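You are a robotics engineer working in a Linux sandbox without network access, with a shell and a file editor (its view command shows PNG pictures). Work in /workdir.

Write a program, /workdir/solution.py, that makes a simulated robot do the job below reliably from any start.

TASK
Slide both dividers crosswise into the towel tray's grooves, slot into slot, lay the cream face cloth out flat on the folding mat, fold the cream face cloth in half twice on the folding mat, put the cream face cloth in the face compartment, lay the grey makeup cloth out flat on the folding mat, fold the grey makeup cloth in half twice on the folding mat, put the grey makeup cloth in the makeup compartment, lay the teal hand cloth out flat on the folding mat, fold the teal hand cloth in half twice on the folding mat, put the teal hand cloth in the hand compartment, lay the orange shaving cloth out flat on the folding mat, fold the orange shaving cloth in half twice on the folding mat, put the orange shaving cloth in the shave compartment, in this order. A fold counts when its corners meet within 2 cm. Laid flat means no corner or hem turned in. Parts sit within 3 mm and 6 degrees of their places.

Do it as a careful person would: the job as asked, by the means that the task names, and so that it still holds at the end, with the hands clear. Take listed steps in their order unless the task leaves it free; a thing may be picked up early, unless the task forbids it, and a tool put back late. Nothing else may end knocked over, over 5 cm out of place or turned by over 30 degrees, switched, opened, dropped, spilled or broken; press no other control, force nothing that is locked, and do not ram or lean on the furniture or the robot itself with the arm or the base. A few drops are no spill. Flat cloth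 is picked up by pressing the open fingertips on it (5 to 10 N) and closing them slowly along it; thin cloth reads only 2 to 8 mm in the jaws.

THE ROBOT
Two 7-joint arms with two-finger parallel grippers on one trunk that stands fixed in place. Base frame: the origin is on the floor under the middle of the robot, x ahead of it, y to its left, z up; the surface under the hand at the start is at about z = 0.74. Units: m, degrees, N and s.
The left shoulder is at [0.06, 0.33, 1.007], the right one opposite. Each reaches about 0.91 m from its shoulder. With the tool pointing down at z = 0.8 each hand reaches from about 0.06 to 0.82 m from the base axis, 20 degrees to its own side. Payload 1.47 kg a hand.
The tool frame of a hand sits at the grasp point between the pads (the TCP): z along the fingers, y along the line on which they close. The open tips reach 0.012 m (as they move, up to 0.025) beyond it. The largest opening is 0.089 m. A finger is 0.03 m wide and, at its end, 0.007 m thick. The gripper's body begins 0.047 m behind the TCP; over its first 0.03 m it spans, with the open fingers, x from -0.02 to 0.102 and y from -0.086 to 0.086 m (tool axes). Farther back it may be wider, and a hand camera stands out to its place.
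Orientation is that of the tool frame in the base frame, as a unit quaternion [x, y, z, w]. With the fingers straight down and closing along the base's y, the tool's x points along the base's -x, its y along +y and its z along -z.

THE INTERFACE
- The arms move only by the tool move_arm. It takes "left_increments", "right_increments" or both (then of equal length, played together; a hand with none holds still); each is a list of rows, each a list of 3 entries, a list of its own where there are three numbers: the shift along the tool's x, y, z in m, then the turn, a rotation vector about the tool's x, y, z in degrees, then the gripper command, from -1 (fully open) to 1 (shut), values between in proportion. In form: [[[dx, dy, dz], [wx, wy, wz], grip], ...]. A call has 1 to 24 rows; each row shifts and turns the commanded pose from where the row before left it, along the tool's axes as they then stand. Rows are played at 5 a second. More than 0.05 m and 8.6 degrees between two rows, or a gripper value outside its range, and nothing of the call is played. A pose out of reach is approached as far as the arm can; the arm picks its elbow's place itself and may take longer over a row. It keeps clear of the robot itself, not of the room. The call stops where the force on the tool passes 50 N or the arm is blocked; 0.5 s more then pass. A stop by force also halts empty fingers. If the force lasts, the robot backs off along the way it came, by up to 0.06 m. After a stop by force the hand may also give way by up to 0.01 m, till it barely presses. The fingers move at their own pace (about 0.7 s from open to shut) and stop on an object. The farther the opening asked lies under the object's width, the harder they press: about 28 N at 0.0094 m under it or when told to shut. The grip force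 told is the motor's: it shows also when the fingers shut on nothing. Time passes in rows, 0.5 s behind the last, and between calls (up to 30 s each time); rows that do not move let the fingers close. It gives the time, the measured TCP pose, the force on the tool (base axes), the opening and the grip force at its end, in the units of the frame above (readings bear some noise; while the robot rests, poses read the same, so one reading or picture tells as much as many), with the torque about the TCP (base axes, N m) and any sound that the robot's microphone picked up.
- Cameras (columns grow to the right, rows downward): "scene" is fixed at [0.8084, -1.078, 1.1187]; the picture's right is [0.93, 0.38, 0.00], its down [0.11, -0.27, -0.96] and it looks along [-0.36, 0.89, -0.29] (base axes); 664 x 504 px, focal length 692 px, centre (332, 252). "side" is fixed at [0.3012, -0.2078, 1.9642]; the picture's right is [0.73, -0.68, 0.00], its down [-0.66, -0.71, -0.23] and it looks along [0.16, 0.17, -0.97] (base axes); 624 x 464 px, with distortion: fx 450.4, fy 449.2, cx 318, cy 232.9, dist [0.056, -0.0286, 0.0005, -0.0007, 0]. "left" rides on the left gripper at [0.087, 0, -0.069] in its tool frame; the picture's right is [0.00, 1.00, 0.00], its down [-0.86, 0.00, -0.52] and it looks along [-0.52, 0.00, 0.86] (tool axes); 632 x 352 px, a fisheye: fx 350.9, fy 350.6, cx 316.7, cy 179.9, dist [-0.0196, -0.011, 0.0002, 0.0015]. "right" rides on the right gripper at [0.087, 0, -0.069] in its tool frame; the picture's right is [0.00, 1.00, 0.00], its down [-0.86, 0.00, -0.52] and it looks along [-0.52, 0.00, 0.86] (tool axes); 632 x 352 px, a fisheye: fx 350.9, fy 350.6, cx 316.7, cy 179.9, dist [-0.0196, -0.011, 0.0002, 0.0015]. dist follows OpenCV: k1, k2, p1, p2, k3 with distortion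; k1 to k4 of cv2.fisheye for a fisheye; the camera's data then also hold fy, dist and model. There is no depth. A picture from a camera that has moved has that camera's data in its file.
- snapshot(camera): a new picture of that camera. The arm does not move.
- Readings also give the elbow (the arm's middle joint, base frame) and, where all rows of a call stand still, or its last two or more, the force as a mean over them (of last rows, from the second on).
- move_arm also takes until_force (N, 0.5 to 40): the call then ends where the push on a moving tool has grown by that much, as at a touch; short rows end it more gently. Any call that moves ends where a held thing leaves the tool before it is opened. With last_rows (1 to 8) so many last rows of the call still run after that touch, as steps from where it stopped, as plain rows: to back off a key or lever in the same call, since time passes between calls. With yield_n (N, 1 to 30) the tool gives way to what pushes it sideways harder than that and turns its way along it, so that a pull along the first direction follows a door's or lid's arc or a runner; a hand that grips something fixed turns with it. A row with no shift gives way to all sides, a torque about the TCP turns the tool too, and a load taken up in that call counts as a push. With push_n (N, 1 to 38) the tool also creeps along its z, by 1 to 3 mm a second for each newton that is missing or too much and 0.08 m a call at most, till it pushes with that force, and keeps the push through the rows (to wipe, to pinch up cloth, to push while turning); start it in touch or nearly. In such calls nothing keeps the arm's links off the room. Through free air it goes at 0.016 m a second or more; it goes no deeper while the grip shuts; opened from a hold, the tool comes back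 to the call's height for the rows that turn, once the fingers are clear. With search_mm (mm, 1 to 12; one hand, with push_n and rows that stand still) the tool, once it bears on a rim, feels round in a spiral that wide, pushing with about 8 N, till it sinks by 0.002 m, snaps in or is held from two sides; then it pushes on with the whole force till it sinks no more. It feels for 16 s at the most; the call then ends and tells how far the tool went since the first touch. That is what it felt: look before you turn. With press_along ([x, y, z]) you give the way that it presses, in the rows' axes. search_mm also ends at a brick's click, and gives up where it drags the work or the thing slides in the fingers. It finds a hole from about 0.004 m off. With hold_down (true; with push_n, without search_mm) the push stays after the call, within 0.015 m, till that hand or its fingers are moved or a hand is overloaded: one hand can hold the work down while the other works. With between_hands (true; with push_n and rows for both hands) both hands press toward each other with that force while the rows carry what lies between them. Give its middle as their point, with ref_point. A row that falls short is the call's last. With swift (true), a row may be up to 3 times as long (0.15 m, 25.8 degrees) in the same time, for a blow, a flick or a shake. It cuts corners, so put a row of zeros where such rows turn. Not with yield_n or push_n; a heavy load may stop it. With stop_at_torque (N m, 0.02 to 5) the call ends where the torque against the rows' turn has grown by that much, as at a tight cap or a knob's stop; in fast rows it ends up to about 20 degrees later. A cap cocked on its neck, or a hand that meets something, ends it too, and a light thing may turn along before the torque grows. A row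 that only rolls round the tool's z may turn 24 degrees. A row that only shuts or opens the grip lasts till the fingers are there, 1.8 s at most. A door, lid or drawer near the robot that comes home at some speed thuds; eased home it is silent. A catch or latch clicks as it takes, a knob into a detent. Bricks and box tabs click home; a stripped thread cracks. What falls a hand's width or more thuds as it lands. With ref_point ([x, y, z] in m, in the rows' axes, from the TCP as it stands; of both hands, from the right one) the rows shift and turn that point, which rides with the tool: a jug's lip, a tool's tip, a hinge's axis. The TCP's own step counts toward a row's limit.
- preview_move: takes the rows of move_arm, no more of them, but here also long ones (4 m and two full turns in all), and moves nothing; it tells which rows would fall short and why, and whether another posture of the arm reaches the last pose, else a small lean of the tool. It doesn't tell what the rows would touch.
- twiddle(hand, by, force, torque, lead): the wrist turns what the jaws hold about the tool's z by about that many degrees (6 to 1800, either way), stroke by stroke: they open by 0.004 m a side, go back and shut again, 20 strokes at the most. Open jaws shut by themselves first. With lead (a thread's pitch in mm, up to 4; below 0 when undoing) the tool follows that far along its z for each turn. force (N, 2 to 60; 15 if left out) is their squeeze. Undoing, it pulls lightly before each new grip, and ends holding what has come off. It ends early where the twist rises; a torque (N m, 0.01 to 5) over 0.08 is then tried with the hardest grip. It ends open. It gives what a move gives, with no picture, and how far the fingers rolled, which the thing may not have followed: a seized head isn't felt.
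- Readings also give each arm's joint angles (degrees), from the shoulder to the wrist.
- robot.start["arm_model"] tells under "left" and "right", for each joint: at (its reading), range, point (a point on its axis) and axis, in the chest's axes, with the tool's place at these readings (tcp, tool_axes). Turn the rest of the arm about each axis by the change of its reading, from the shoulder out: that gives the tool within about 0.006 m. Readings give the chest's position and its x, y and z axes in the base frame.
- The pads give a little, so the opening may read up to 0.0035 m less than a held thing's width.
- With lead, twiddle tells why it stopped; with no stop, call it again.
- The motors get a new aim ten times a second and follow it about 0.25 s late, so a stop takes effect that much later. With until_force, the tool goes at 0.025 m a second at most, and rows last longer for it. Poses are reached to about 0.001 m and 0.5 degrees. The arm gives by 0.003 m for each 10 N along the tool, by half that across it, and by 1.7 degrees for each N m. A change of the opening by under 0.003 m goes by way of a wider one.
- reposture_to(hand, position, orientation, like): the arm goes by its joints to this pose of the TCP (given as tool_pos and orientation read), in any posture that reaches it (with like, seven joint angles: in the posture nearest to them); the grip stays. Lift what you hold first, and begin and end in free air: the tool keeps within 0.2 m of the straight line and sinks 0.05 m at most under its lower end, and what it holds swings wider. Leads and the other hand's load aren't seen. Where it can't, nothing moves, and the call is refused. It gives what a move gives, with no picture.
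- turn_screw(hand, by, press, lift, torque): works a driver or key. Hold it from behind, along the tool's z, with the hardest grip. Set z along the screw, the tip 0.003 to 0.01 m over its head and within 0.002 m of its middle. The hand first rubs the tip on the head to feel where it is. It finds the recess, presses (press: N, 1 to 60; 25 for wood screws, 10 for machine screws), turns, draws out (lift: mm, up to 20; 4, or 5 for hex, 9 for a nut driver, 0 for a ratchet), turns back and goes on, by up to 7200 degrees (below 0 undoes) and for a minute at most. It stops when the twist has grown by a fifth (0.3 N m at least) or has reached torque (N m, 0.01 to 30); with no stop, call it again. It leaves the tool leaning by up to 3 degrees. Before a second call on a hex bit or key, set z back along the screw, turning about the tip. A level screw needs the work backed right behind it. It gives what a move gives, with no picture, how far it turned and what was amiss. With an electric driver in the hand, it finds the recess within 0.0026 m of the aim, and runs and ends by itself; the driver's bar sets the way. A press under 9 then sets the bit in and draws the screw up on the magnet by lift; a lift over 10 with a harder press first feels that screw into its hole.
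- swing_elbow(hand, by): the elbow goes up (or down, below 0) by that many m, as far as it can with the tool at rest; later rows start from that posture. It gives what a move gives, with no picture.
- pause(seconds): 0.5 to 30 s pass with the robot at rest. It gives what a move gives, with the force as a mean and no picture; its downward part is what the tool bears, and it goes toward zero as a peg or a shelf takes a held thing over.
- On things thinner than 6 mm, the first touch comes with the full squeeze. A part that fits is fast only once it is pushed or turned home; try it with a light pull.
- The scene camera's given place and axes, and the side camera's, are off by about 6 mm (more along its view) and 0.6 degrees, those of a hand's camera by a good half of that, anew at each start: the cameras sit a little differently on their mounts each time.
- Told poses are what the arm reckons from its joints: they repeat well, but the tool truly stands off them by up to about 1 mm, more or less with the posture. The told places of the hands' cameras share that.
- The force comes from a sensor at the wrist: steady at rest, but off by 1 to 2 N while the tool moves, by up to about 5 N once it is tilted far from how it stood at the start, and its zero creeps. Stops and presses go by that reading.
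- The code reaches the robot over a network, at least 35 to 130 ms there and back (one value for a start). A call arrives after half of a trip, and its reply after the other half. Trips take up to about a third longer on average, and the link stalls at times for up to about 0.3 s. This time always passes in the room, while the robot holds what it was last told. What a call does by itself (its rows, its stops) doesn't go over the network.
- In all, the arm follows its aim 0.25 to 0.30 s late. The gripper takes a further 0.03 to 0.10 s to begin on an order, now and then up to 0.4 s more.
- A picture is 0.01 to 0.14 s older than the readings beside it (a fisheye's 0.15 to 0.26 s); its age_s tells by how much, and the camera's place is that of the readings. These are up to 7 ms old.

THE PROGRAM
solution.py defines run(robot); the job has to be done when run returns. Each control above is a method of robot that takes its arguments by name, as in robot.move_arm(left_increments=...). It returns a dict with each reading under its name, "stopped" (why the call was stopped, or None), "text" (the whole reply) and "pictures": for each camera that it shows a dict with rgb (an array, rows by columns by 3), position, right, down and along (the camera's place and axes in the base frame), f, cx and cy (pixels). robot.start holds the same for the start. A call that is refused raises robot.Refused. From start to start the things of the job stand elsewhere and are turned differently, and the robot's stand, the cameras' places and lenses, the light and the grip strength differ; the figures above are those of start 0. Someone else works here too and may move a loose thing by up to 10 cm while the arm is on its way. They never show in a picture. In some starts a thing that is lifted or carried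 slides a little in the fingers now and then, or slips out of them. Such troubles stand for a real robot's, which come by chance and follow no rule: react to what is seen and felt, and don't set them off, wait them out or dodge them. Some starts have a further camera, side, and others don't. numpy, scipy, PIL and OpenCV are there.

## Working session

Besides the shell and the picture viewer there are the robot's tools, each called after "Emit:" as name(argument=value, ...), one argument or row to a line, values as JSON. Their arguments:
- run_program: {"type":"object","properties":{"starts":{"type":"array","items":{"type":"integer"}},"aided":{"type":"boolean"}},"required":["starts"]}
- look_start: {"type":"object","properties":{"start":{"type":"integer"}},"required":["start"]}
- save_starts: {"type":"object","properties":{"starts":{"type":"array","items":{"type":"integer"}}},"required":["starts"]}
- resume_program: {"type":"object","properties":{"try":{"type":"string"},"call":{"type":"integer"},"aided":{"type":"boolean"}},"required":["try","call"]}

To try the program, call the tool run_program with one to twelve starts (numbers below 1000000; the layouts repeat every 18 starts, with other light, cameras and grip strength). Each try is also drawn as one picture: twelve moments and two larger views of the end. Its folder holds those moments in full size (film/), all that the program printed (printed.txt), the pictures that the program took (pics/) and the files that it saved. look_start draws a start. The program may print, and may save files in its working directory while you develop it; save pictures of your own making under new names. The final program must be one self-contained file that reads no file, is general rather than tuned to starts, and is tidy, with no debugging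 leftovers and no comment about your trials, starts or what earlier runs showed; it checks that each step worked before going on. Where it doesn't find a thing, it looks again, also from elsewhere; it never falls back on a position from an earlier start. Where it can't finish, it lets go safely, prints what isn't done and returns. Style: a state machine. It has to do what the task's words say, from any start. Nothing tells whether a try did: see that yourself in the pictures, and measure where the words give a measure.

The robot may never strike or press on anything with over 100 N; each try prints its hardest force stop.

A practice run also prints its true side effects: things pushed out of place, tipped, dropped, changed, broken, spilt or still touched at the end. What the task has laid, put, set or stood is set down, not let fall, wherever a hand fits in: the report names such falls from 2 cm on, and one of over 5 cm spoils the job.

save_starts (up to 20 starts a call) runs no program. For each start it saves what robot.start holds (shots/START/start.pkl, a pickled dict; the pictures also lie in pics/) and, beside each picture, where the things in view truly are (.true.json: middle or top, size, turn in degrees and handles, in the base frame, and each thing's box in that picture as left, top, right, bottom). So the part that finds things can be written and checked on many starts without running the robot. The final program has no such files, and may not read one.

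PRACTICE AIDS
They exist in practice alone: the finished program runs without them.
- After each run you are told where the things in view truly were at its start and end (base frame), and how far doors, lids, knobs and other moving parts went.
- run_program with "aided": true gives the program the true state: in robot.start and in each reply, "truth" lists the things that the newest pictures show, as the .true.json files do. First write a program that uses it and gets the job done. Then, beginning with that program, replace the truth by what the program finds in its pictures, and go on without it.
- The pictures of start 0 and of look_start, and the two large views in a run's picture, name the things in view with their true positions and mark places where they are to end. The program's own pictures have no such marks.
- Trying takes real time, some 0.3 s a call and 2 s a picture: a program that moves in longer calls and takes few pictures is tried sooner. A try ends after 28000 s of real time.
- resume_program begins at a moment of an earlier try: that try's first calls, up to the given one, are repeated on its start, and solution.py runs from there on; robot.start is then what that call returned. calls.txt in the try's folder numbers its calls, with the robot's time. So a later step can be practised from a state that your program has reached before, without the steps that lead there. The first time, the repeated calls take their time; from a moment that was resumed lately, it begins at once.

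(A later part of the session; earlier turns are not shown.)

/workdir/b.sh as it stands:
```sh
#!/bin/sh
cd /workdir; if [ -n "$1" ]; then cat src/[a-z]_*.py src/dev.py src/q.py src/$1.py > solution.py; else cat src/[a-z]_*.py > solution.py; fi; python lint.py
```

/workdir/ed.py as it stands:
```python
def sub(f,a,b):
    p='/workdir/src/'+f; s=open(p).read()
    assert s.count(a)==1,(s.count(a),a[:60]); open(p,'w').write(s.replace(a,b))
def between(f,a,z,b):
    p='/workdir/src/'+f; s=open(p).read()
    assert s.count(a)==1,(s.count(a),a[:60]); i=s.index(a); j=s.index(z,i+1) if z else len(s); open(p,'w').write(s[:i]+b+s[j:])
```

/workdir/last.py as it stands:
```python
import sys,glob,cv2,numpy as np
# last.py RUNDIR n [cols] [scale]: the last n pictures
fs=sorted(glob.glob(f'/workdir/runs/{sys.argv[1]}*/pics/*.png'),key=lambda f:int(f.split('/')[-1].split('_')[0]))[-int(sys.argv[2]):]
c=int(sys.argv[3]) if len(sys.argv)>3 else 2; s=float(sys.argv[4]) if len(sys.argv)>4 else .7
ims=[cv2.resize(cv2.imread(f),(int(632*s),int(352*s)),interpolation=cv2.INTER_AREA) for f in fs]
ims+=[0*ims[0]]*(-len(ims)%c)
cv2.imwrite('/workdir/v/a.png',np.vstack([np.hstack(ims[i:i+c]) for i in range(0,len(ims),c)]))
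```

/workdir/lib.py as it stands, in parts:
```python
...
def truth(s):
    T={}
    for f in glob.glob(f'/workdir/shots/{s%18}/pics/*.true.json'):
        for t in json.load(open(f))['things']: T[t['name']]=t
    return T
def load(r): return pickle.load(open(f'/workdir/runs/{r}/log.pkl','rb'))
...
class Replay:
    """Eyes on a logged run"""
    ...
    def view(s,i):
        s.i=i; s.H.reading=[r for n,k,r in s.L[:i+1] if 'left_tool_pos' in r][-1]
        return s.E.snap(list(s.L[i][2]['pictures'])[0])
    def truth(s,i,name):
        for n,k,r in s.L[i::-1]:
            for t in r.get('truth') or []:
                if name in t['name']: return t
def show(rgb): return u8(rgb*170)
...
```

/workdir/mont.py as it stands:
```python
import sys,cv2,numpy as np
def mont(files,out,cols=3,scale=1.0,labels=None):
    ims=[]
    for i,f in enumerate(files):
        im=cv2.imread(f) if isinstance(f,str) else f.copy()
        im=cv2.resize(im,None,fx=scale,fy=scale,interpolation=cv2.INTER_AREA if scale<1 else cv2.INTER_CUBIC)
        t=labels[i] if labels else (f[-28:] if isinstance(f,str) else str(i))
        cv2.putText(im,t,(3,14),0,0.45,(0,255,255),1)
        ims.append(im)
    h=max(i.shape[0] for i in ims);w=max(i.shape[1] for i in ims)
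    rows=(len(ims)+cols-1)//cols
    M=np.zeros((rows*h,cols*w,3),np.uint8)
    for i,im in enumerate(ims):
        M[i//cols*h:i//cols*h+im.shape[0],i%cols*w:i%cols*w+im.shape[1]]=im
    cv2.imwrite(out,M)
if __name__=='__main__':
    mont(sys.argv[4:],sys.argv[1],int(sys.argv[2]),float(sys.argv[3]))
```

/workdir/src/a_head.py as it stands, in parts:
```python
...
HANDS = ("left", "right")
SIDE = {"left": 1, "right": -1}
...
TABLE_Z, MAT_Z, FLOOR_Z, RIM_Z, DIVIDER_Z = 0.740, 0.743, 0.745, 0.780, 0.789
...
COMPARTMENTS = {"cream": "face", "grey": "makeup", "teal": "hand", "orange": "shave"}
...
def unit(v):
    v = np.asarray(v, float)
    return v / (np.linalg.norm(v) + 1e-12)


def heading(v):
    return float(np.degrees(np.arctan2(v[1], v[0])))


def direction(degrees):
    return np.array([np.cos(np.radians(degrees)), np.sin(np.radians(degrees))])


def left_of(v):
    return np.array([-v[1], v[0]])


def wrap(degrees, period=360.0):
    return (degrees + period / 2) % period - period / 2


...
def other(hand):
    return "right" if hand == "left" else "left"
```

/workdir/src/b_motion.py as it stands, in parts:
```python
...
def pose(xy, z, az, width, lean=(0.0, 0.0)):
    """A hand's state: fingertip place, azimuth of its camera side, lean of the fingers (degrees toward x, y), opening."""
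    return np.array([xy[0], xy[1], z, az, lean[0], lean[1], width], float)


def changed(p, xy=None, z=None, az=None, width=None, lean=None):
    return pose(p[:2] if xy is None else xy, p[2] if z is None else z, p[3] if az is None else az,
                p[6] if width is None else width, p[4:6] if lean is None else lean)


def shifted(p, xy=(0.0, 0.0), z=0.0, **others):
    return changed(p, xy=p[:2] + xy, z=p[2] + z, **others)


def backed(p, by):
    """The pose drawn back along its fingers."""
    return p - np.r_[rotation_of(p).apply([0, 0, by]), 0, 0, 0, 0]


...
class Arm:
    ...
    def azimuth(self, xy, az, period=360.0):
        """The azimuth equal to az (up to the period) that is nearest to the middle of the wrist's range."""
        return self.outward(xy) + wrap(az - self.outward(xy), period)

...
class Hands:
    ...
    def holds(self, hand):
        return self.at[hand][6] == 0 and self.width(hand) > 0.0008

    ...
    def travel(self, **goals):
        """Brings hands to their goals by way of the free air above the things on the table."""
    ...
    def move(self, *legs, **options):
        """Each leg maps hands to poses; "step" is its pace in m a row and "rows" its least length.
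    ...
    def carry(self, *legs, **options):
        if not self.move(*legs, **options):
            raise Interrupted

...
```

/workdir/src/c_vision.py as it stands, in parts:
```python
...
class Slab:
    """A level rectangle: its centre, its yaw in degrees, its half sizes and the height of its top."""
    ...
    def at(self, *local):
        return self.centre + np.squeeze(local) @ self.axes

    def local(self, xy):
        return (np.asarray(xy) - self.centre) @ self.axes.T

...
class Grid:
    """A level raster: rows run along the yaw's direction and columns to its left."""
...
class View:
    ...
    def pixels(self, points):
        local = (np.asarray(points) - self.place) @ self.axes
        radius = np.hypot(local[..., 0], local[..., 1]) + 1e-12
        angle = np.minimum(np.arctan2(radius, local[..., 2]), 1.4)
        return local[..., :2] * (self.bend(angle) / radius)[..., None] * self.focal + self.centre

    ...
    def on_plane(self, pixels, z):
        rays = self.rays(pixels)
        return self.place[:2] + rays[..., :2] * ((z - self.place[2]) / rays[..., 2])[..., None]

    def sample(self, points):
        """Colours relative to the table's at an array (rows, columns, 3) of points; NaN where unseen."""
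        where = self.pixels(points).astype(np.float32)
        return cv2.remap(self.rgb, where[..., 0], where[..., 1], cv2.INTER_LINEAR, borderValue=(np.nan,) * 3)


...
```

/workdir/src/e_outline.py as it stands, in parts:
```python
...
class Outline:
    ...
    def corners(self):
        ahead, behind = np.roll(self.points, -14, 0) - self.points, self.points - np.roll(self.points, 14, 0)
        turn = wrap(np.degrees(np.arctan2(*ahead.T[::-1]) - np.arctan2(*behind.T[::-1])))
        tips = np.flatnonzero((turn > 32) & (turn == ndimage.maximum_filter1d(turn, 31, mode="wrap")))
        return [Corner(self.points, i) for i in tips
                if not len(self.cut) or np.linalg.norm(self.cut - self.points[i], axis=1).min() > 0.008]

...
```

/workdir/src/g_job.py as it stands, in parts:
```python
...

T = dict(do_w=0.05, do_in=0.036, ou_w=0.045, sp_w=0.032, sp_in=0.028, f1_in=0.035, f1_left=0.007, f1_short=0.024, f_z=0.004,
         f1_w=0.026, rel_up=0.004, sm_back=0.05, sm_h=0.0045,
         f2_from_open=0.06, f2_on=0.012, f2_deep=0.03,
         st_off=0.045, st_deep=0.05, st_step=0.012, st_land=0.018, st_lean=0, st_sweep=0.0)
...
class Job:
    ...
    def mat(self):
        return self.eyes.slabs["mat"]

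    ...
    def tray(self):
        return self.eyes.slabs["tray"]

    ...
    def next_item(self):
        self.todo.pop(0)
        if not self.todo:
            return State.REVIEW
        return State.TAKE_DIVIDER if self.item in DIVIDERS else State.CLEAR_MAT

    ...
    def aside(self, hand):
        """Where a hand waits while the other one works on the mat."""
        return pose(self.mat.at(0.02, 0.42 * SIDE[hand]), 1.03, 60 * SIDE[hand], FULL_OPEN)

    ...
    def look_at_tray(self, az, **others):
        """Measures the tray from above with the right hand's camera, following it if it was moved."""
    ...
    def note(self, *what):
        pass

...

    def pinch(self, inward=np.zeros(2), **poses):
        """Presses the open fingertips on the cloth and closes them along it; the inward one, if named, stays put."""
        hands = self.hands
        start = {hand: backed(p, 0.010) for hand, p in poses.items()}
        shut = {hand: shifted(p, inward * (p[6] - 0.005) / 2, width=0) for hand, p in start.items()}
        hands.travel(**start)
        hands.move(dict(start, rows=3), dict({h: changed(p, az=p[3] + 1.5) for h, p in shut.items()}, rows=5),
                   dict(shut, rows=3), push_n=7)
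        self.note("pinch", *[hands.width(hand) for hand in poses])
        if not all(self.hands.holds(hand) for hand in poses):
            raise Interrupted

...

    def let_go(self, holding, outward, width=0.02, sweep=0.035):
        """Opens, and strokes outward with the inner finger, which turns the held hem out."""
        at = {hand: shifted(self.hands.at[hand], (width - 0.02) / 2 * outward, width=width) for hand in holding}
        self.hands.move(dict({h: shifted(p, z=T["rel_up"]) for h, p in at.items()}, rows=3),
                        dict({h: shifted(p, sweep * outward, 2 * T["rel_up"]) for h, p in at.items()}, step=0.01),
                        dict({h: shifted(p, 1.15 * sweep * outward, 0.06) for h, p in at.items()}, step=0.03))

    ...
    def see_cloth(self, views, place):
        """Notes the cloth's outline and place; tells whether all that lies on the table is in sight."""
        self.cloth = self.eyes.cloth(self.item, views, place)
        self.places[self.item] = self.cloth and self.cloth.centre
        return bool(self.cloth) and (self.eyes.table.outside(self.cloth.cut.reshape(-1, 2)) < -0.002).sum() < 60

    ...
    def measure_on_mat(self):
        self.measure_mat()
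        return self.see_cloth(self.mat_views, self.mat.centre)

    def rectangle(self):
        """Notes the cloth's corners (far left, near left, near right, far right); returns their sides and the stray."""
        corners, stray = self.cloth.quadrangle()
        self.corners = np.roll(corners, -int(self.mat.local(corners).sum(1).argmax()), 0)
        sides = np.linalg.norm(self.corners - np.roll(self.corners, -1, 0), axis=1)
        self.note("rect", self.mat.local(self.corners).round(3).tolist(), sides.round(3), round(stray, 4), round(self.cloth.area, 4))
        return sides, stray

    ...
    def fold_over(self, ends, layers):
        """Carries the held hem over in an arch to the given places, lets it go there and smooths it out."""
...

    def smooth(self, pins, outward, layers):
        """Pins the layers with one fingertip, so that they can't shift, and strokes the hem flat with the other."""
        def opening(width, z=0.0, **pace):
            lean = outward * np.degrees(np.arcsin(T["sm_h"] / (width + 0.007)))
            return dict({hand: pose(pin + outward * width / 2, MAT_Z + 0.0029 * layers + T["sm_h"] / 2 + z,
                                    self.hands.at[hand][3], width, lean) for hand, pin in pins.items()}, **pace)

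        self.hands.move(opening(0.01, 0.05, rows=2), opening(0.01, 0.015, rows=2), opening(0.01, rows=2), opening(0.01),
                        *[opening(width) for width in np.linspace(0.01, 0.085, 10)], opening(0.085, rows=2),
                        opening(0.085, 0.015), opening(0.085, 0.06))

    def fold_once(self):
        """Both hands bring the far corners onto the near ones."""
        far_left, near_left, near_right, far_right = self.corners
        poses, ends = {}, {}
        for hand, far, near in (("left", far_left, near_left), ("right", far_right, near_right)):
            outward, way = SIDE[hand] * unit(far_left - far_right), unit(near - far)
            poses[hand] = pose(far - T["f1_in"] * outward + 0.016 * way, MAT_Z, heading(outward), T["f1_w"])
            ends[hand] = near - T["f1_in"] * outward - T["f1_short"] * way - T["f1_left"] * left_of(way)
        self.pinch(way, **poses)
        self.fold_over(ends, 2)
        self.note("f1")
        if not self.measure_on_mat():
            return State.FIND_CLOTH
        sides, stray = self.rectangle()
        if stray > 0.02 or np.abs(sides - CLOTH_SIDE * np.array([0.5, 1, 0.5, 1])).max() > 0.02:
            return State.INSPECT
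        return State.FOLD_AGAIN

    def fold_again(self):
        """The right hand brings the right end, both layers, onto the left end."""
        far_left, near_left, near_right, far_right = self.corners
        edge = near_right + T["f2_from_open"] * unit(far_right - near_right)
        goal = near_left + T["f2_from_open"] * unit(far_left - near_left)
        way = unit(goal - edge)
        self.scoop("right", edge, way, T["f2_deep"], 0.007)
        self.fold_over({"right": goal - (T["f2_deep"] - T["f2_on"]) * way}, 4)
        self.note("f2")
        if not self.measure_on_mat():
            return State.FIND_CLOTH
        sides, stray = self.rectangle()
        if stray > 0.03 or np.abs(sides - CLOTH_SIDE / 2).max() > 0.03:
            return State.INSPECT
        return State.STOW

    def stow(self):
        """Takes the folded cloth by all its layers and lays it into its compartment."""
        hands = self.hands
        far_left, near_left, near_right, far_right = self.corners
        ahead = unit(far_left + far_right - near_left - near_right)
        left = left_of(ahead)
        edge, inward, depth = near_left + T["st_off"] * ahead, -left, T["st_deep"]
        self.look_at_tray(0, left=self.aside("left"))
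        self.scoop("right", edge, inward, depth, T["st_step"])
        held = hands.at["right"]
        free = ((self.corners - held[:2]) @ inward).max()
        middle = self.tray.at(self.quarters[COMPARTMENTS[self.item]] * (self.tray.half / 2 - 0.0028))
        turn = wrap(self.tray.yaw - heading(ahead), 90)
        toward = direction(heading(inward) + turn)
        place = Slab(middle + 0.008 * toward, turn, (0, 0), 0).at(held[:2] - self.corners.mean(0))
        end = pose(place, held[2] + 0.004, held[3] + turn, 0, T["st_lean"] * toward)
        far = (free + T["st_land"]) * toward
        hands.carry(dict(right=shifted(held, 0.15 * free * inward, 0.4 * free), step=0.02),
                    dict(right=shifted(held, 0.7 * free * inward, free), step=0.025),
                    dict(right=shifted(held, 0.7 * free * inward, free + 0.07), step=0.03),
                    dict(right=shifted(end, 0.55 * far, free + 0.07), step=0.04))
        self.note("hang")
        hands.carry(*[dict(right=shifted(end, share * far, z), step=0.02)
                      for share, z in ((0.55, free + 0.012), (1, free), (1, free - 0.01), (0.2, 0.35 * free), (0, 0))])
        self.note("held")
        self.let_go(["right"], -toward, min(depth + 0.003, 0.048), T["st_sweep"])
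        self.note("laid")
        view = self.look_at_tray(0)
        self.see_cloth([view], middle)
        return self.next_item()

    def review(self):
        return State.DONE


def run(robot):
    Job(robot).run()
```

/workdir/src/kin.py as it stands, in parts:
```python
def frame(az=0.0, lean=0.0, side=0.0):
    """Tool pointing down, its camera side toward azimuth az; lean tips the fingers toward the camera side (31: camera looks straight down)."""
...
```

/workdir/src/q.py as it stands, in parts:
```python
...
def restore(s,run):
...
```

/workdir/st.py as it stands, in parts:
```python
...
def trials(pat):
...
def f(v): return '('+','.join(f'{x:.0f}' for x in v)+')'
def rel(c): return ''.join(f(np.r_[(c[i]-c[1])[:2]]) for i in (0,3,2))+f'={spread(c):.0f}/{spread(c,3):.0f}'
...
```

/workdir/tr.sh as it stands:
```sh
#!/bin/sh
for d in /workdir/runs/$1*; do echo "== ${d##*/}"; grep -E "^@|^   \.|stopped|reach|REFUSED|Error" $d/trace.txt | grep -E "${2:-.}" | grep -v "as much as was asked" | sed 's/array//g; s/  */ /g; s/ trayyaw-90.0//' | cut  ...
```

```bash
cd /workdir && cat > t4.py <<'E'
from lib import *
import sys
from st import trials,f
rows=[]
for t in sum([trials(a) for a in sys.argv[1:]],[]):
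    S=t['S']
    if 'pinch' not in S: continue
    L=load(t['run'])
    m=np.array(next(x for r in L for x in r[2].get('truth') or [] if 'folding mat' in x['name'])['top'])
    r=L[S['pinch']['call']][2]; c=S['INSPECT']['c']; c2=S['pinch']['c']; o=[t['run'][-2:]+t['item'][0]]
    for h,i in (('left',0),('right',3)):
        p=(np.array(r[h+'_tool_pos'])-m-[0,0,.025])*1e3
        o+=[f"w{r[h+'_grip_width']*1e3:.1f} dx{c[i,0]-p[0]:.0f} cz{c[i,2]:.0f} z{p[2]:.1f} F{r[h+'_force'][2]:.0f}"]
    print(*o,'held' in S,sep='|')
E
python t4.py 028 | sed 's/True/T/;s/False/-/' | paste - -
```

```text
18c|w6.3 dx24 cz9 z3.4 F7|w0.0 dx22 cz11 z2.4 F7|-	18c|w4.0 dx21 cz12 z4.1 F6|w0.0 dx23 cz8 z2.5 F6|-
18c|w7.1 dx20 cz12 z3.2 F7|w5.3 dx22 cz11 z3.4 F7|T	18g|w5.3 dx22 cz10 z4.0 F7|w7.1 dx19 cz12 z4.2 F7|T
18t|w7.1 dx24 cz8 z3.4 F8|w7.1 dx24 cz8 z4.2 F8|T	18o|w4.0 dx19 cz16 z4.3 F7|w0.0 dx24 cz7 z2.2 F7|-
18o|w6.7 dx23 cz11 z4.2 F7|w0.0 dx24 cz8 z2.4 F6|-	18o|w3.6 dx22 cz7 z5.5 F7|w0.0 dx23 cz10 z2.4 F6|-
19c|w7.3 dx22 cz11 z3.4 F8|w3.6 dx24 cz12 z5.9 F9|T	19g|w4.3 dx24 cz6 z3.3 F6|w4.0 dx19 cz7 z4.9 F8|T
19t|w3.6 dx23 cz4 z5.2 F7|w4.0 dx22 cz9 z5.2 F7|T	19o|w0.0 dx22 cz10 z2.7 F7|w1.3 dx25 cz7 z3.3 F6|-
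19o|w3.3 dx25 cz7 z3.4 F6|w0.0 dx24 cz5 z3.3 F6|-	19o|w0.0 dx24 cz10 z2.9 F6|w0.0 dx24 cz10 z3.2 F7|-
19o|w0.0 dx25 cz6 z2.8 F7|w0.0 dx25 cz7 z3.3 F6|-	20c|w7.7 dx24 cz10 z3.1 F7|w0.0 dx26 cz13 z2.5 F7|-
20c|w8.1 dx25 cz7 z3.0 F9|w0.0 dx25 cz13 z2.6 F8|-	20c|w0.0 dx28 cz6 z2.2 F7|w7.1 dx26 cz9 z3.6 F7|-
20c|w6.5 dx31 cz8 z4.6 F7|w6.8 dx30 cz3 z4.0 F8|T	20g|w7.7 dx24 cz7 z2.7 F8|w6.8 dx24 cz10 z3.7 F6|T
20t|w5.9 dx24 cz7 z4.1 F8|w8.1 dx21 cz11 z3.0 F8|T	20o|w0.0 dx27 cz9 z2.3 F8|w7.1 dx27 cz5 z3.4 F9|-
21c|w7.2 dx25 cz4 z4.5 F8|w3.6 dx25 cz8 z4.3 F8|T	21g|w3.6 dx27 cz7 z4.3 F8|w6.0 dx21 cz5 z4.2 F7|T
21t|w5.6 dx22 cz3 z4.8 F6|w6.0 dx22 cz3 z4.0 F7|T	21o|w0.0 dx24 cz13 z3.6 F7|w0.0 dx26 cz11 z3.0 F7|-
21o|w6.4 dx25 cz7 z4.7 F7|w0.0 dx25 cz7 z3.1 F6|-	21o|w6.4 dx25 cz5 z4.7 F7|w0.0 dx25 cz6 z2.7 F8|-
21o|w0.0 dx26 cz11 z3.4 F8|w6.0 dx19 cz16 z5.1 F8|-	22c|w7.6 dx23 cz11 z3.5 F8|w5.9 dx21 cz11 z3.7 F7|T
22g|w6.5 dx22 cz3 z3.5 F6|w6.5 dx24 cz4 z3.3 F8|T	22t|w6.5 dx22 cz6 z4.2 F6|w5.9 dx19 cz11 z4.5 F7|T
22o|w0.0 dx22 cz9 z2.6 F7|w8.1 dx23 cz6 z3.5 F7|-	22o|w6.5 dx22 cz11 z4.5 F8|w0.0 dx22 cz10 z2.7 F7|-
22o|w7.6 dx21 cz9 z3.6 F7|w4.1 dx24 cz7 z3.6 F8|T	23c|w7.4 dx23 cz7 z3.6 F6|w3.9 dx23 cz9 z3.7 F8|-
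23c|w3.5 dx20 cz10 z4.2 F8|w6.6 dx24 cz3 z3.9 F7|T	23g|w3.9 dx21 cz12 z4.2 F7|w7.4 dx18 cz12 z4.8 F7|T
23t|w5.9 dx20 cz11 z3.2 F6|w6.2 dx21 cz5 z4.1 F6|T	23o|w6.2 dx20 cz4 z3.8 F7|w0.0 dx23 cz7 z2.8 F7|-
23o|w7.0 dx22 cz7 z3.6 F7|w6.6 dx24 cz7 z4.6 F8|-	23o|w0.0 dx22 cz12 z2.6 F7|w8.2 dx22 cz5 z3.5 F8|-
```

```bash
cd /workdir
python - <<'E'
from ed import *
between('g_job.py','    def pinch(self','    def let_go(self','''    def pinch(self, **poses):
        """Presses the open fingertips on the cloth and closes them along it."""
        hands = self.hands
        start = {hand: backed(p, 0.010) for hand, p in poses.items()}
        shut = {hand: changed(p, width=0) for hand, p in start.items()}
        hands.travel(**start)
        hands.move(dict(start, rows=3), dict({h: changed(p, az=p[3] + 1.5) for h, p in shut.items()}, rows=5),
                   dict(shut, rows=3), push_n=7)
        self.note("pinch", *[hands.width(hand) for hand in poses])
        if not all(hands.holds(hand) for hand in poses):
            raise Interrupted

    def scoop(self, edges, inward, depth, thickness):
        """Takes all layers at an edge: one fingertip presses on them while the other closes in from the mat.

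        edges maps each hand to its place on the edge and its azimuth."""
        def closing(share, **pace):
            width = (depth + 0.008) * share
            gap = max(width, 1.7 * thickness)
            lean = inward * np.degrees(np.arcsin(thickness / (gap + 0.007)))
            return dict({hand: pose(edge + inward * (depth - gap / 2), MAT_Z + thickness / 2 + 0.004, az, width, lean)
                         for hand, (edge, az) in edges.items()}, **pace)

        hands = self.hands
        hands.travel(**{hand: self.aside(hand) for hand in HANDS} | closing(1))
        hands.move(closing(1, rows=4), *map(closing, np.linspace(0.88, 0, 8)), closing(0, rows=3), push_n=7)
        self.note("scoop", *[hands.width(hand) for hand in edges])
        if not all(hands.holds(hand) for hand in edges):
            raise Interrupted

''')
between('g_job.py','    def smooth(self','        self.note("f1")','''    def smooth(self, pins, outward, layers, stroke=0.07):
        """Pins the layers with one fingertip, so that they can't shift, and strokes the hem flat with the other."""
        def opening(width, z=0.0, **pace):
            lean = outward * np.degrees(np.arcsin(T["sm_h"] / (width + 0.007)))
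            return dict({hand: pose(pin + outward * width / 2, MAT_Z + 0.0029 * layers + T["sm_h"] / 2 + z,
                                    self.hands.at[hand][3], width, lean) for hand, pin in pins.items()}, **pace)

        self.hands.move(opening(0.01, 0.05, rows=2), opening(0.01, 0.015, rows=2), opening(0.01, rows=2), opening(0.01),
                        *map(opening, np.linspace(0.01, stroke, 8)), opening(stroke, rows=2),
                        opening(stroke, 0.015), opening(stroke, 0.06))

    def fold_once(self):
        """Both hands bring the far corners onto the near ones."""
        far_left, near_left, near_right, far_right = self.corners
        edges, ends = {}, {}
        for hand, far, near in (("left", far_left, near_left), ("right", far_right, near_right)):
            outward, way = SIDE[hand] * unit(far_left - far_right), unit(near - far)
            edges[hand] = far - T["f1_in"] * outward, heading(outward)
            ends[hand] = near - T["f1_in"] * outward - (T["f1_deep"] - T["f1_on"]) * way - T["f1_left"] * left_of(way)
        self.scoop(edges, way, T["f1_deep"], T["f1_step"])
        self.fold_over(ends, 2)
''')
sub('g_job.py','''        self.scoop("right", edge, way, T["f2_deep"], 0.007)''','''        self.scoop({"right": (edge, heading(way) - 90)}, way, T["f2_deep"], 0.007)''')
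between('g_job.py','    def stow(self','    def review(self','''    def stow(self):
        """Takes the folded cloth by all its layers and lays it into its compartment."""
        self.look_at_tray(0, left=self.aside("left"))
        middle = self.tray.at(self.quarters[COMPARTMENTS[self.item]] * (self.tray.half / 2 - 0.0028))
        self.transfer(middle, self.tray.yaw)
        view = self.look_at_tray(0)
        self.see_cloth([view], middle)
        return self.next_item()

    def transfer(self, middle, yaw):
        hands = self.hands
        far_left, near_left, near_right, far_right = self.corners
        ahead = unit(far_left + far_right - near_left - near_right)
        right, depth = -left_of(ahead), T["st_deep"]
        along, inward = (right, ahead) if T["st_mouth"] else (ahead, right)
        self.scoop({"right": (near_left + T["st_off"] * along, heading(inward) + 90)}, inward, depth, T["st_step"])
        held = hands.at["right"]
        free = ((self.corners - held[:2]) @ inward).max()
        turn = wrap(yaw - heading(ahead), 90)
        toward = direction(heading(inward) + turn)
        place = Slab(middle + 0.008 * toward, turn, (0, 0), 0).at(held[:2] - self.corners.mean(0))
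        end = pose(place, held[2] + 0.004, held[3] + turn, 0, T["st_lean"] * toward)
        far = (free + T["st_land"]) * toward
        hands.carry(dict(right=shifted(held, 0.15 * free * inward, 0.4 * free), step=0.02),
                    dict(right=shifted(held, 0.7 * free * inward, free), step=0.025),
                    dict(right=shifted(held, 0.7 * free * inward, free + 0.07), step=0.03),
                    dict(right=shifted(end, 0.55 * far, free + 0.07), step=0.04))
        self.note("hang")
        hands.carry(*[dict(right=shifted(end, share * far, z), step=0.02)
                      for share, z in ((0.55, free + 0.012), (1, free), (1, free - 0.01), (0.2, 0.35 * free), (0, 0))])
        self.note("held")
        self.let_go(["right"], -toward, min(depth + 0.003, 0.048), T["st_sweep"])
        self.note("laid")
        self.smooth({"right": place + 0.018 * toward}, -toward, 5, 0.055)
        self.note("smoothed")

''')
sub('g_job.py','f1_short=0.024, ','f1_on=0.005, f1_deep=0.03, f1_step=0.003, st_mouth=1, ')
E
cat > src/x2.py <<'E'
class Exp(Dev):
    SNAP=('scoop','hang','held','laid','smoothed')
    def run(s):
        restore(s,'018_start3010'); s.todo=['cream']; H=s.hands
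        for m in (0,1,1):
            T['st_mouth']=m; s.measure_on_mat(); s.rectangle(); s.SNAP=Exp.SNAP if m else ()
            if m==0: s.note('start')
            s.transfer(s.mat.at(-.04,.07),0)
E
./b.sh x2
```

```text
built ok 1475 lines
```

Emit:
resume_program(
  try="018_start3010",
  call=105,
  aided=true,
)

```text
start 3010: the program ran to its end; ended at 267 s after 37 calls; force stops 0; side effects: none; picture: runs/029_start3010/film.png
truly, at the start (base frame, m): short tray divider middle [0.645, -0.42, 0.766], turned -90.0 degrees; long tray divider middle [0.685, -0.42, 0.766], turned -90.0 degrees; cream face cloth middle [0.323, 0.295, 0.76], its own corners [[0.255, 0.229, 0.743], [0.34, 0.251, 0.743], [0.408, 0.245, 0.746], [0.283, 0.416, 0.748]], 37% lying open; folding mat top [0.365, 0.0, 0.743], turned -90.0 degrees; face compartment top [0.339, -0.305, 0.745], turned -90.0 degrees; grey makeup cloth middle [0.625, 0.327, 0.76], its own corners [[0.678, 0.252, 0.743], [0.662, 0.342, 0.743], [0.661, 0.418, 0.743], [0.51, 0.281, 0.748]], 36% lying open; makeup compartment top [0.339, -0.476, 0.745], turned -90.0 degrees; teal hand cloth middle [0.622, 0.113, 0.758], its own corners [[0.626, 0.202, 0.749], [0.677, 0.11, 0.743], [0.49, 0.065, 0.746], [0.702, 0.032, 0.745]], 37% lying open; hand compartment top [0.52, -0.305, 0.745], turned -90.0 degrees; orange shaving cloth middle [0.596, -0.111, 0.759], its own corners [[0.535, -0.031, 0.743], [0.551, -0.126, 0.743], [0.55, -0.201, 0.745], [0.722, -0.068, 0.749]], 39% lying open; shave compartment top [0.52, -0.476, 0.745], turned -90.0 degrees; bamboo towel tray middle [0.43, -0.39, 0.76], turned -90.0 degrees
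truly, at the end (base frame, m): short tray divider middle [0.438, -0.395, 0.767], turned -90.0 degrees; long tray divider middle [0.438, -0.394, 0.767], turned 0.0 degrees; cream face cloth middle [0.338, 0.07, 0.756], its own corners [[0.271, 0.116, 0.765], [0.272, 0.136, 0.753], [0.271, 0.126, 0.747], [0.282, 0.121, 0.746]], 26% lying open; folding mat top [0.365, 0.0, 0.743], turned -90.0 degrees; face compartment top [0.346, -0.31, 0.745], turned -90.0 degrees; grey makeup cloth middle [0.625, 0.327, 0.76], its own corners [[0.678, 0.252, 0.743], [0.662, 0.342, 0.743], [0.661, 0.418, 0.743], [0.51, 0.281, 0.748]], 36% lying open; makeup compartment top [0.347, -0.481, 0.745], turned -90.0 degrees; teal hand cloth middle [0.622, 0.113, 0.758], its own corners [[0.626, 0.202, 0.749], [0.677, 0.11, 0.743], [0.49, 0.065, 0.746], [0.702, 0.032, 0.745]], 37% lying open; hand compartment top [0.527, -0.309, 0.745], turned -90.0 degrees; orange shaving cloth middle [0.596, -0.111, 0.759], its own corners [[0.535, -0.031, 0.743], [0.551, -0.126, 0.743], [0.55, -0.201, 0.745], [0.722, -0.068, 0.749]], 39% lying open; shave compartment top [0.528, -0.48, 0.745], turned -90.0 degrees
wall 281 began 21:00:08
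```

```bash
cd /workdir && ./tr.sh 029; python last.py 029 14 4 0.6
```

```text
== 029_start3010
 . rect [[-0.013, 0.122], [-0.143, 0.132], [-0.141, -0.0], [-0.01, 0.002]] [0.13 0.132 0.131 0.12 ] 0.0069 0.0167 | 
 . start | [[-124,113,21],[-138,133,20],[-141,123,11],[-130,129,3]] open0.26 top45 d[14,15,19,22,24,25]
 . scoop 0.0147 | [[-123,100,36],[-132,118,31],[-137,116,23],[-124,110,3]] open0.24 top45 d[10,21,25,25,30,34]
 . hang | [[-88,22,197],[-98,38,202],[-103,39,193],[-90,45,169]] open0.11 top202 d[10,20,23,28,35,36]
 . held | [[-87,81,39],[-97,97,44],[-101,99,35],[-89,103,8]] open0.23 top45 d[10,20,23,30,37,38]
 . laid | [[-93,107,32],[-98,126,21],[-101,117,16],[-89,114,3]] open0.26 top43 d[11,18,20,23,23,30]
 . smoothed | [[-96,113,27],[-102,131,13],[-105,121,9],[-86,120,3]] open0.26 top41 d[11,20,22,22,24,27]
 . rect [[0.023, 0.112], [-0.105, 0.131], [-0.111, 0.003], [0.018, -0.004]] [0.129 0.128 0.129 0.116] 0.0077 0.016 | 
 . scoop 0.0124 | [[-81,108,43],[-93,122,23],[-79,114,14],[-78,116,9]] open0.23 top43 d[5,18,21,27,30,35]
 . hang | [[4,113,211],[-17,125,192],[-8,118,184],[-19,114,172]] open0.12 top211 d[14,17,23,30,31,45]
 . held | [[-55,113,49],[-76,125,31],[-68,119,23],[-81,108,6]] open0.22 top49 d[13,24,30,30,31,50]
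 . laid | [[-93,115,30],[-99,130,11],[-94,120,8],[-88,114,5]] open0.26 top39 d[9,12,20,23,25,26]
 . smoothed | [[-97,115,23],[-99,133,9],[-95,123,5],[-88,114,3]] open0.27 top39 d[11,12,20,22,23,23]
 . rect [[0.027, 0.137], [-0.101, 0.133], [-0.081, 0.001], [0.045, 0.02]] [0.128 0.133 0.128 0.118] 0.0072 0.0162 | 
 . scoop 0.0128 | [[-75,120,45],[-88,128,21],[-77,120,11],[-66,116,12]] open0.24 top45 d[12,17,27,28,34,34]
 . hang | [[2,119,212],[-20,127,192],[-14,118,183],[-2,115,178]] open0.13 top212 d[13,14,26,31,33,34]
 . held | [[-55,119,52],[-77,127,33],[-71,118,23],[-60,115,19]] open0.22 top52 d[12,15,25,30,33,34]
 . laid | [[-93,117,25],[-94,136,9],[-94,125,4],[-83,120,3]] open0.26 top39 d[12,12,20,22,24,25]
 . smoothed | [[-94,116,22],[-93,136,10],[-94,126,4],[-83,121,3]] open0.26 top39 d[12,12,19,21,23,23]
```

View /workdir/v/a.png

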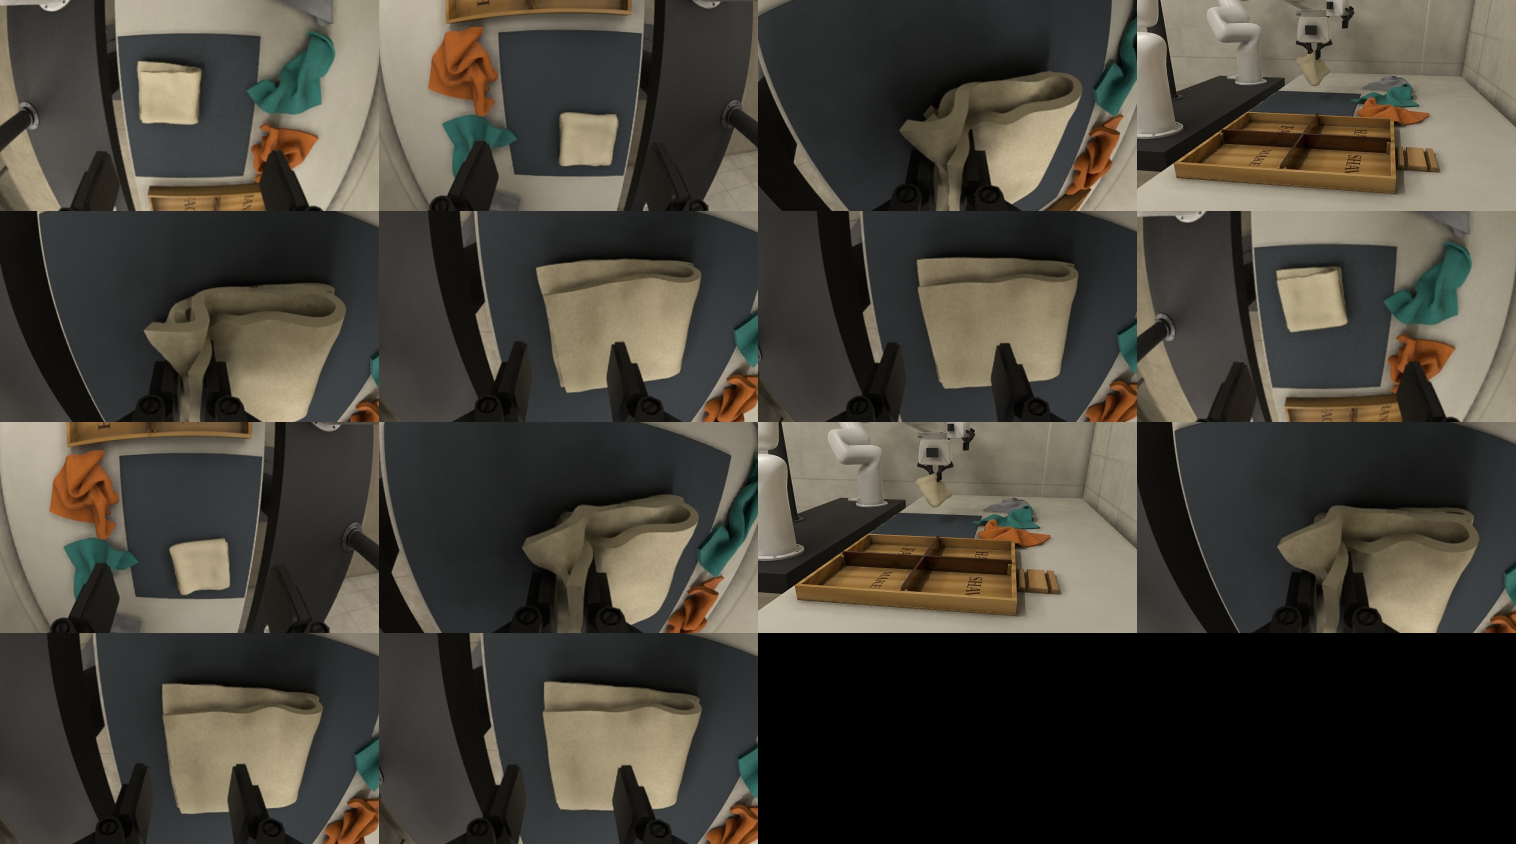

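```bash
cd /workdir && cat > t5.py <<'E'
from lib import *
import sys
from st import trials,f
A=[];B=[];C=[]
for t in sum([trials(a) for a in sys.argv[1:]],[]):
    S=t['S']; c=S['INSPECT']['c'][:,:2]; s=S['INSPECT']['seen']*1e3
    A.append(c.ravel()); B.append((s-c).ravel())
    if np.abs(s-c).max()>6: print(t['run'][-2:]+t['item'][0],S['INSPECT']['call'],f(c.ravel()),f((s-c).ravel()))
    if 'FOLD_AGAIN' in S: C.append(np.r_[S['FOLD_AGAIN']['seen'][1:3,0]*1e3-c[1,0],S['FOLD_ONCE']['c'][1,:2]-c[1],S['FOLD_ONCE']['c'][2,:2]-c[2],S['FOLD_AGAIN']['c'][1,:2]-c[1]])
np.set_printoptions(precision=1)
for M in A,B,C: print(np.mean(M,0),np.std(M,0))
E
python t5.py 028; ./tr.sh 028 "INSPECT -> SPREAD|rect" | grep -B1 "INSPECT -> SPREAD.*open\(1.0\|0.9[5-9]\)" | grep rect | cut -c1-150
```

```text
20c 191 (128,126,-129,143,-143,-115,114,-124) (-3,-0,-2,-1,-3,2,-7,0)
20g 262 (126,126,-131,130,-129,-126,125,-126) (0,0,-5,1,-7,-3,1,-1)
21g 189 (117,119,-141,117,-125,-138,128,-129) (-7,4,-5,0,-4,0,3,2)
21o 432 (135,127,-122,136,-114,-117,130,-123) (-6,-0,-1,-3,-6,-3,4,3)
23g 218 (129,129,-126,137,-128,-122,126,-121) (0,2,-6,-0,-5,-0,3,-3)
[ 128.1  126.7 -128.4  130.8 -128.1 -126.8  127.8 -125.4] [5.7 2.5 5.8 6.1 5.8 5.9 5.3 2.1]
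[-1.2 -0.2 -2.5 -1.4 -2.7  0.6 -1.4  0.1] [2.3 1.8 1.6 1.7 1.7 1.5 2.4 1.8]
[-5.5 -9.8  1.8 -0.2  1.6  0.2  1.7 -0.1] [4.3 3.8 2.1 0.7 1.7 0.8 2.  0.6]
 . rect [[0.119, 0.128], [-0.135, 0.149], [-0.148, -0.108], [0.114, -0.109]] [0.256 0.258 0.262 0.237] 0.01 0.0646 | 
 . rect [[0.109, 0.129], [-0.155, 0.12], [-0.135, -0.137], [0.126, -0.125]] [0.264 0.258 0.262 0.254] 0.0064 0.0678 | 
 . rect [[0.128, 0.125], [-0.128, 0.156], [-0.153, -0.102], [0.102, -0.123]] [0.258 0.259 0.256 0.25 ] 0.0048 0.0659 | 
 . rect [[0.129, 0.123], [-0.127, 0.145], [-0.151, -0.109], [0.112, -0.129]] [0.257 0.255 0.264 0.253] 0.0172 0.0669 | 
 . rect [[0.134, 0.122], [-0.127, 0.143], [-0.15, -0.116], [0.11, -0.131]] [0.263 0.26 0.261 0.254] 0.0056 0.0678 | 
```

```bash
cd /workdir && cat > t3.py <<'E'
from lib import *
import sys
from st import trials,f
rows=[]
for t in sum([trials(a) for a in sys.argv[1:]],[]):
    S=t['S']
    if 'f2' not in S: continue
    L=load(t['run']); h='right'; sc='scoop' if 'pinch' in S else 'scoop+'
    m=np.array(next(x for r in L for x in r[2].get('truth') or [] if 'folding mat' in x['name'])['top'])
    tcp=lambda tag:(np.array(L[S[tag]['call']][2][h+'_tool_pos'])-m-[0,0,.025])*1e3
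    w=lambda tag:L[S[tag]['call']][2][h+'_grip_width']*1e3
    c=lambda tag:S[tag]['c']
    y=lambda tag,ref:f(c(tag)[[3,2],1]-tcp(ref)[1])
    rows.append((t['T']['f2_deep'],t['T']['sm_h'],t['run'][-2:]+t['item'][0],f"w{w(sc):.1f} {w('held+'):.1f} pre{y('FOLD_ONCE',sc)} free{y('free+','held+')} end{y('f2','held+')} z{f(c('f2')[[3,2],2])} low{f((c('f2')-c('FOLD_ONCE'))[[1,0],1])} hand{(tcp('held+')-c('FOLD_ONCE')[1])[1]:.0f}"))
for r in sorted(rows): print(*r)
E
python t3.py 028
cat > cv.py <<'E'
from lib import *
import sys
from st import trials,f,rel
run,tags=sys.argv[1],sys.argv[2].split(','); sel=sys.argv[3] if len(sys.argv)>3 else '.'; ims=[]; R={}
for t in trials(run):
    n=t['run'][-2:]+t['item'][0]
    if not re.search(sel,n): continue
    for tag in tags:
        if tag not in t['S']: continue
        e=t['S'][tag]; r=R.setdefault(t['run'],None) or Replay(t['run']); R[t['run']]=r
        i=e['call']
        while not r.L[i][2].get('pictures'): i+=1
        v=r.view(i); m=np.array(r.truth(i,'folding mat')['top']); c=e['c']/1e3+m
        g=Grid(c[:,:2].mean(0)+(.055,-.055),.095,.765,.00065); im=show(v.sample(g.points))
        for k,col in zip((1,0,3,2),((255,0,0),(0,255,0),(0,255,255),(0,0,255))):
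            q=(g.frame.local(v.on_plane(v.pixels(c[k]),.765))+g.frame.half)/g.cell; cv2.circle(im,(int(q[1]),int(q[0])),2,col,-1)
        im=im[::-1,::-1].copy(); cv2.putText(im,n+' '+tag+' '+rel(e['c']).split('=')[1],(3,14),0,.5,(255,255,255),1); ims.append(im)
cols=int(sys.argv[4]) if len(sys.argv)>4 else 5
ims+=[np.zeros_like(ims[0])]*(-len(ims)%cols)
cv2.imwrite('v/a.png',np.vstack([np.hstack(ims[i:i+cols]) for i in range(0,len(ims),cols)]))
E
python cv.py 028 mB
```

```text
0.03 0.0045 18g w7.1 7.1 pre(-9,-16) free(23,-12) end(39,25) z(14,22) low(0,0) hand-16
0.03 0.0045 19t w6.9 7.3 pre(-13,-16) free(35,23) end(33,20) z(13,20) low(0,-1) hand-16
0.03 0.0045 23g w7.4 7.4 pre(-6,-14) free(26,3) end(26,2) z(19,21) low(0,2) hand-16
0.03 0.007 20c w8.1 8.4 pre(-6,-14) free(32,24) end(32,20) z(12,23) low(0,0) hand-23
0.03 0.007 21g w7.5 6.4 pre(-8,-18) free(18,13) end(19,12) z(15,24) low(0,2) hand-13
0.03 0.007 22o w8.1 8.1 pre(-11,-18) free(26,18) end(26,17) z(12,28) low(0,1) hand-16
0.03 0.007 22t w7.6 7.3 pre(-10,-17) free(26,19) end(26,19) z(15,25) low(1,0) hand-12
0.03 0.007 23c w8.2 8.2 pre(-14,-19) free(32,20) end(30,18) z(15,20) low(0,1) hand-16
0.03 0.007 23t w9.7 10.1 pre(-7,-14) free(27,23) end(27,21) z(13,20) low(0,0) hand-15
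0.033 0.0045 19c w7.9 7.6 pre(-15,-22) free(37,24) end(37,23) z(18,22) low(0,2) hand-19
0.033 0.0045 19g w7.6 7.6 pre(-6,-16) free(39,32) end(39,30) z(14,20) low(0,1) hand-19
0.033 0.0045 20g w8.4 8.1 pre(-8,-16) free(28,21) end(28,19) z(16,21) low(0,1) hand-19
0.033 0.0045 20t w8.4 8.7 pre(-12,-15) free(30,18) end(30,16) z(16,30) low(0,0) hand-20
0.033 0.0045 21c w8.1 8.1 pre(-12,-19) free(34,22) end(34,22) z(16,26) low(0,0) hand-20
0.033 0.0045 22g w8.1 7.6 pre(-10,-20) free(12,-25) end(51,37) z(17,24) low(0,-1) hand-47
0.033 0.007 18c w7.6 7.1 pre(-16,-22) free(39,25) end(38,21) z(19,24) low(0,0) hand-18
0.033 0.007 18t w7.6 7.6 pre(-11,-19) free(34,24) end(31,20) z(14,26) low(0,1) hand-19
0.033 0.007 21t w7.5 7.5 pre(-11,-19) free(31,24) end(30,19) z(13,22) low(0,0) hand-16
0.033 0.007 22c w8.4 8.1 pre(-14,-20) free(34,22) end(34,22) z(18,22) low(0,0) hand-20
```

View /workdir/v/a.png

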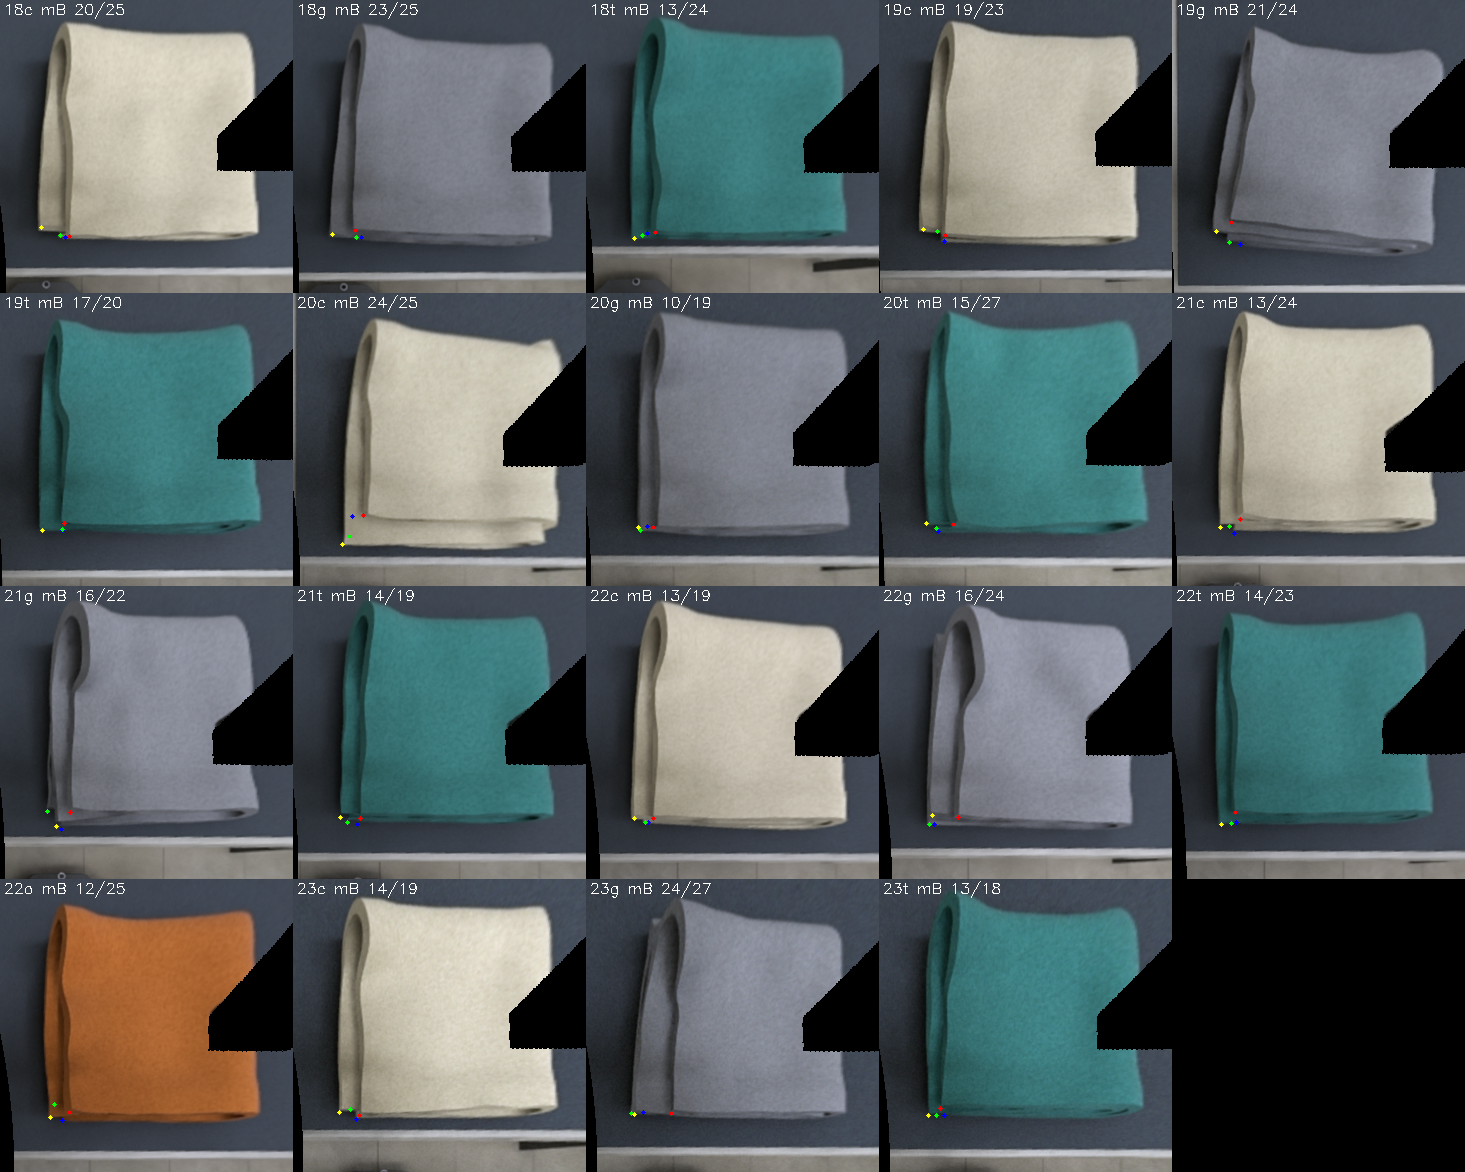

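```bash
cd /workdir && ./tr.sh 028_start3122 | grep -B8 "grey FOLD_AGAIN" | cut -c1-170; python - <<'E'
from lib import *
from st import trials
t=[t for t in trials('028_start3122') if t['item']=='grey'][-1]; i=t['S']['FOLD_ONCE']['call']; r=Replay(t['run']); V=[r.view(i-1),r.view(i)]
g=Grid(r.E.slabs['mat'].centre,.2,.745,.00125)
cv2.imwrite('v/a.png',np.hstack([f(v.sample(g.points))[::-1,::-1] for v in V for f in (show,lab)]))
E
```

```text
 . scoop 0.0081 | [[-131,-119,18],[-121,-125,3],[-132,131,3],[-133,135,15]] open0.48 top31 d[13,19,250,254,256,261]
#183 move t=375.1 w=13 r=12 R[0.3895,0.1339,0.8089] F[-0.3,0.3,-0.4] w0.0076 g8.7 {'right hand out of reach, approached as far as the arm can': 'row 11 (row 11: joint 1 a
 . held | [[-133,88,64],[-119,56,41],[-132,131,3],[-133,135,15]] open0.27 top72 d[13,42,68,75,84,85]
#184 move t=376.0 w=3 r=6 R[0.3891,0.1345,0.8102] F[-0.3,0.4,0.1] w0.0149 g0.3 {'right hand out of reach, approached as far as the arm can': 'row 1 (row 1: joint 1 at its
 . free | [[-134,96,62],[-123,59,48],[-132,131,3],[-133,135,15]] open0.27 top72 d[13,41,61,69,83,85]
#185 move t=379.7 w=14 r=21 R[0.3885,0.1403,0.7794] F[-0.9,0.5,1.7] w0.068 g0.4 {'right hand out of reach, approached as far as the arm can': 'row 15 (row 15: joint 1 at 
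 . f2 | [[-129,135,17],[-132,121,24],[-132,131,3],[-134,135,12]] open0.27 top43 d[7,10,15,16,19,23]
 . rect [[-0.005, 0.13], [-0.135, 0.136], [-0.151, 0.005], [-0.007, 0.002]] [0.131 0.132 0.145 0.128] 0.0125 0.0182 | 
@192 t=387 grey FOLD_AGAIN -> STOW [[-129,135,17],[-132,120,24],[-132,131,3],[-134,136,12]] open0.27 top42 d[7,10,15,17,20,24]
```

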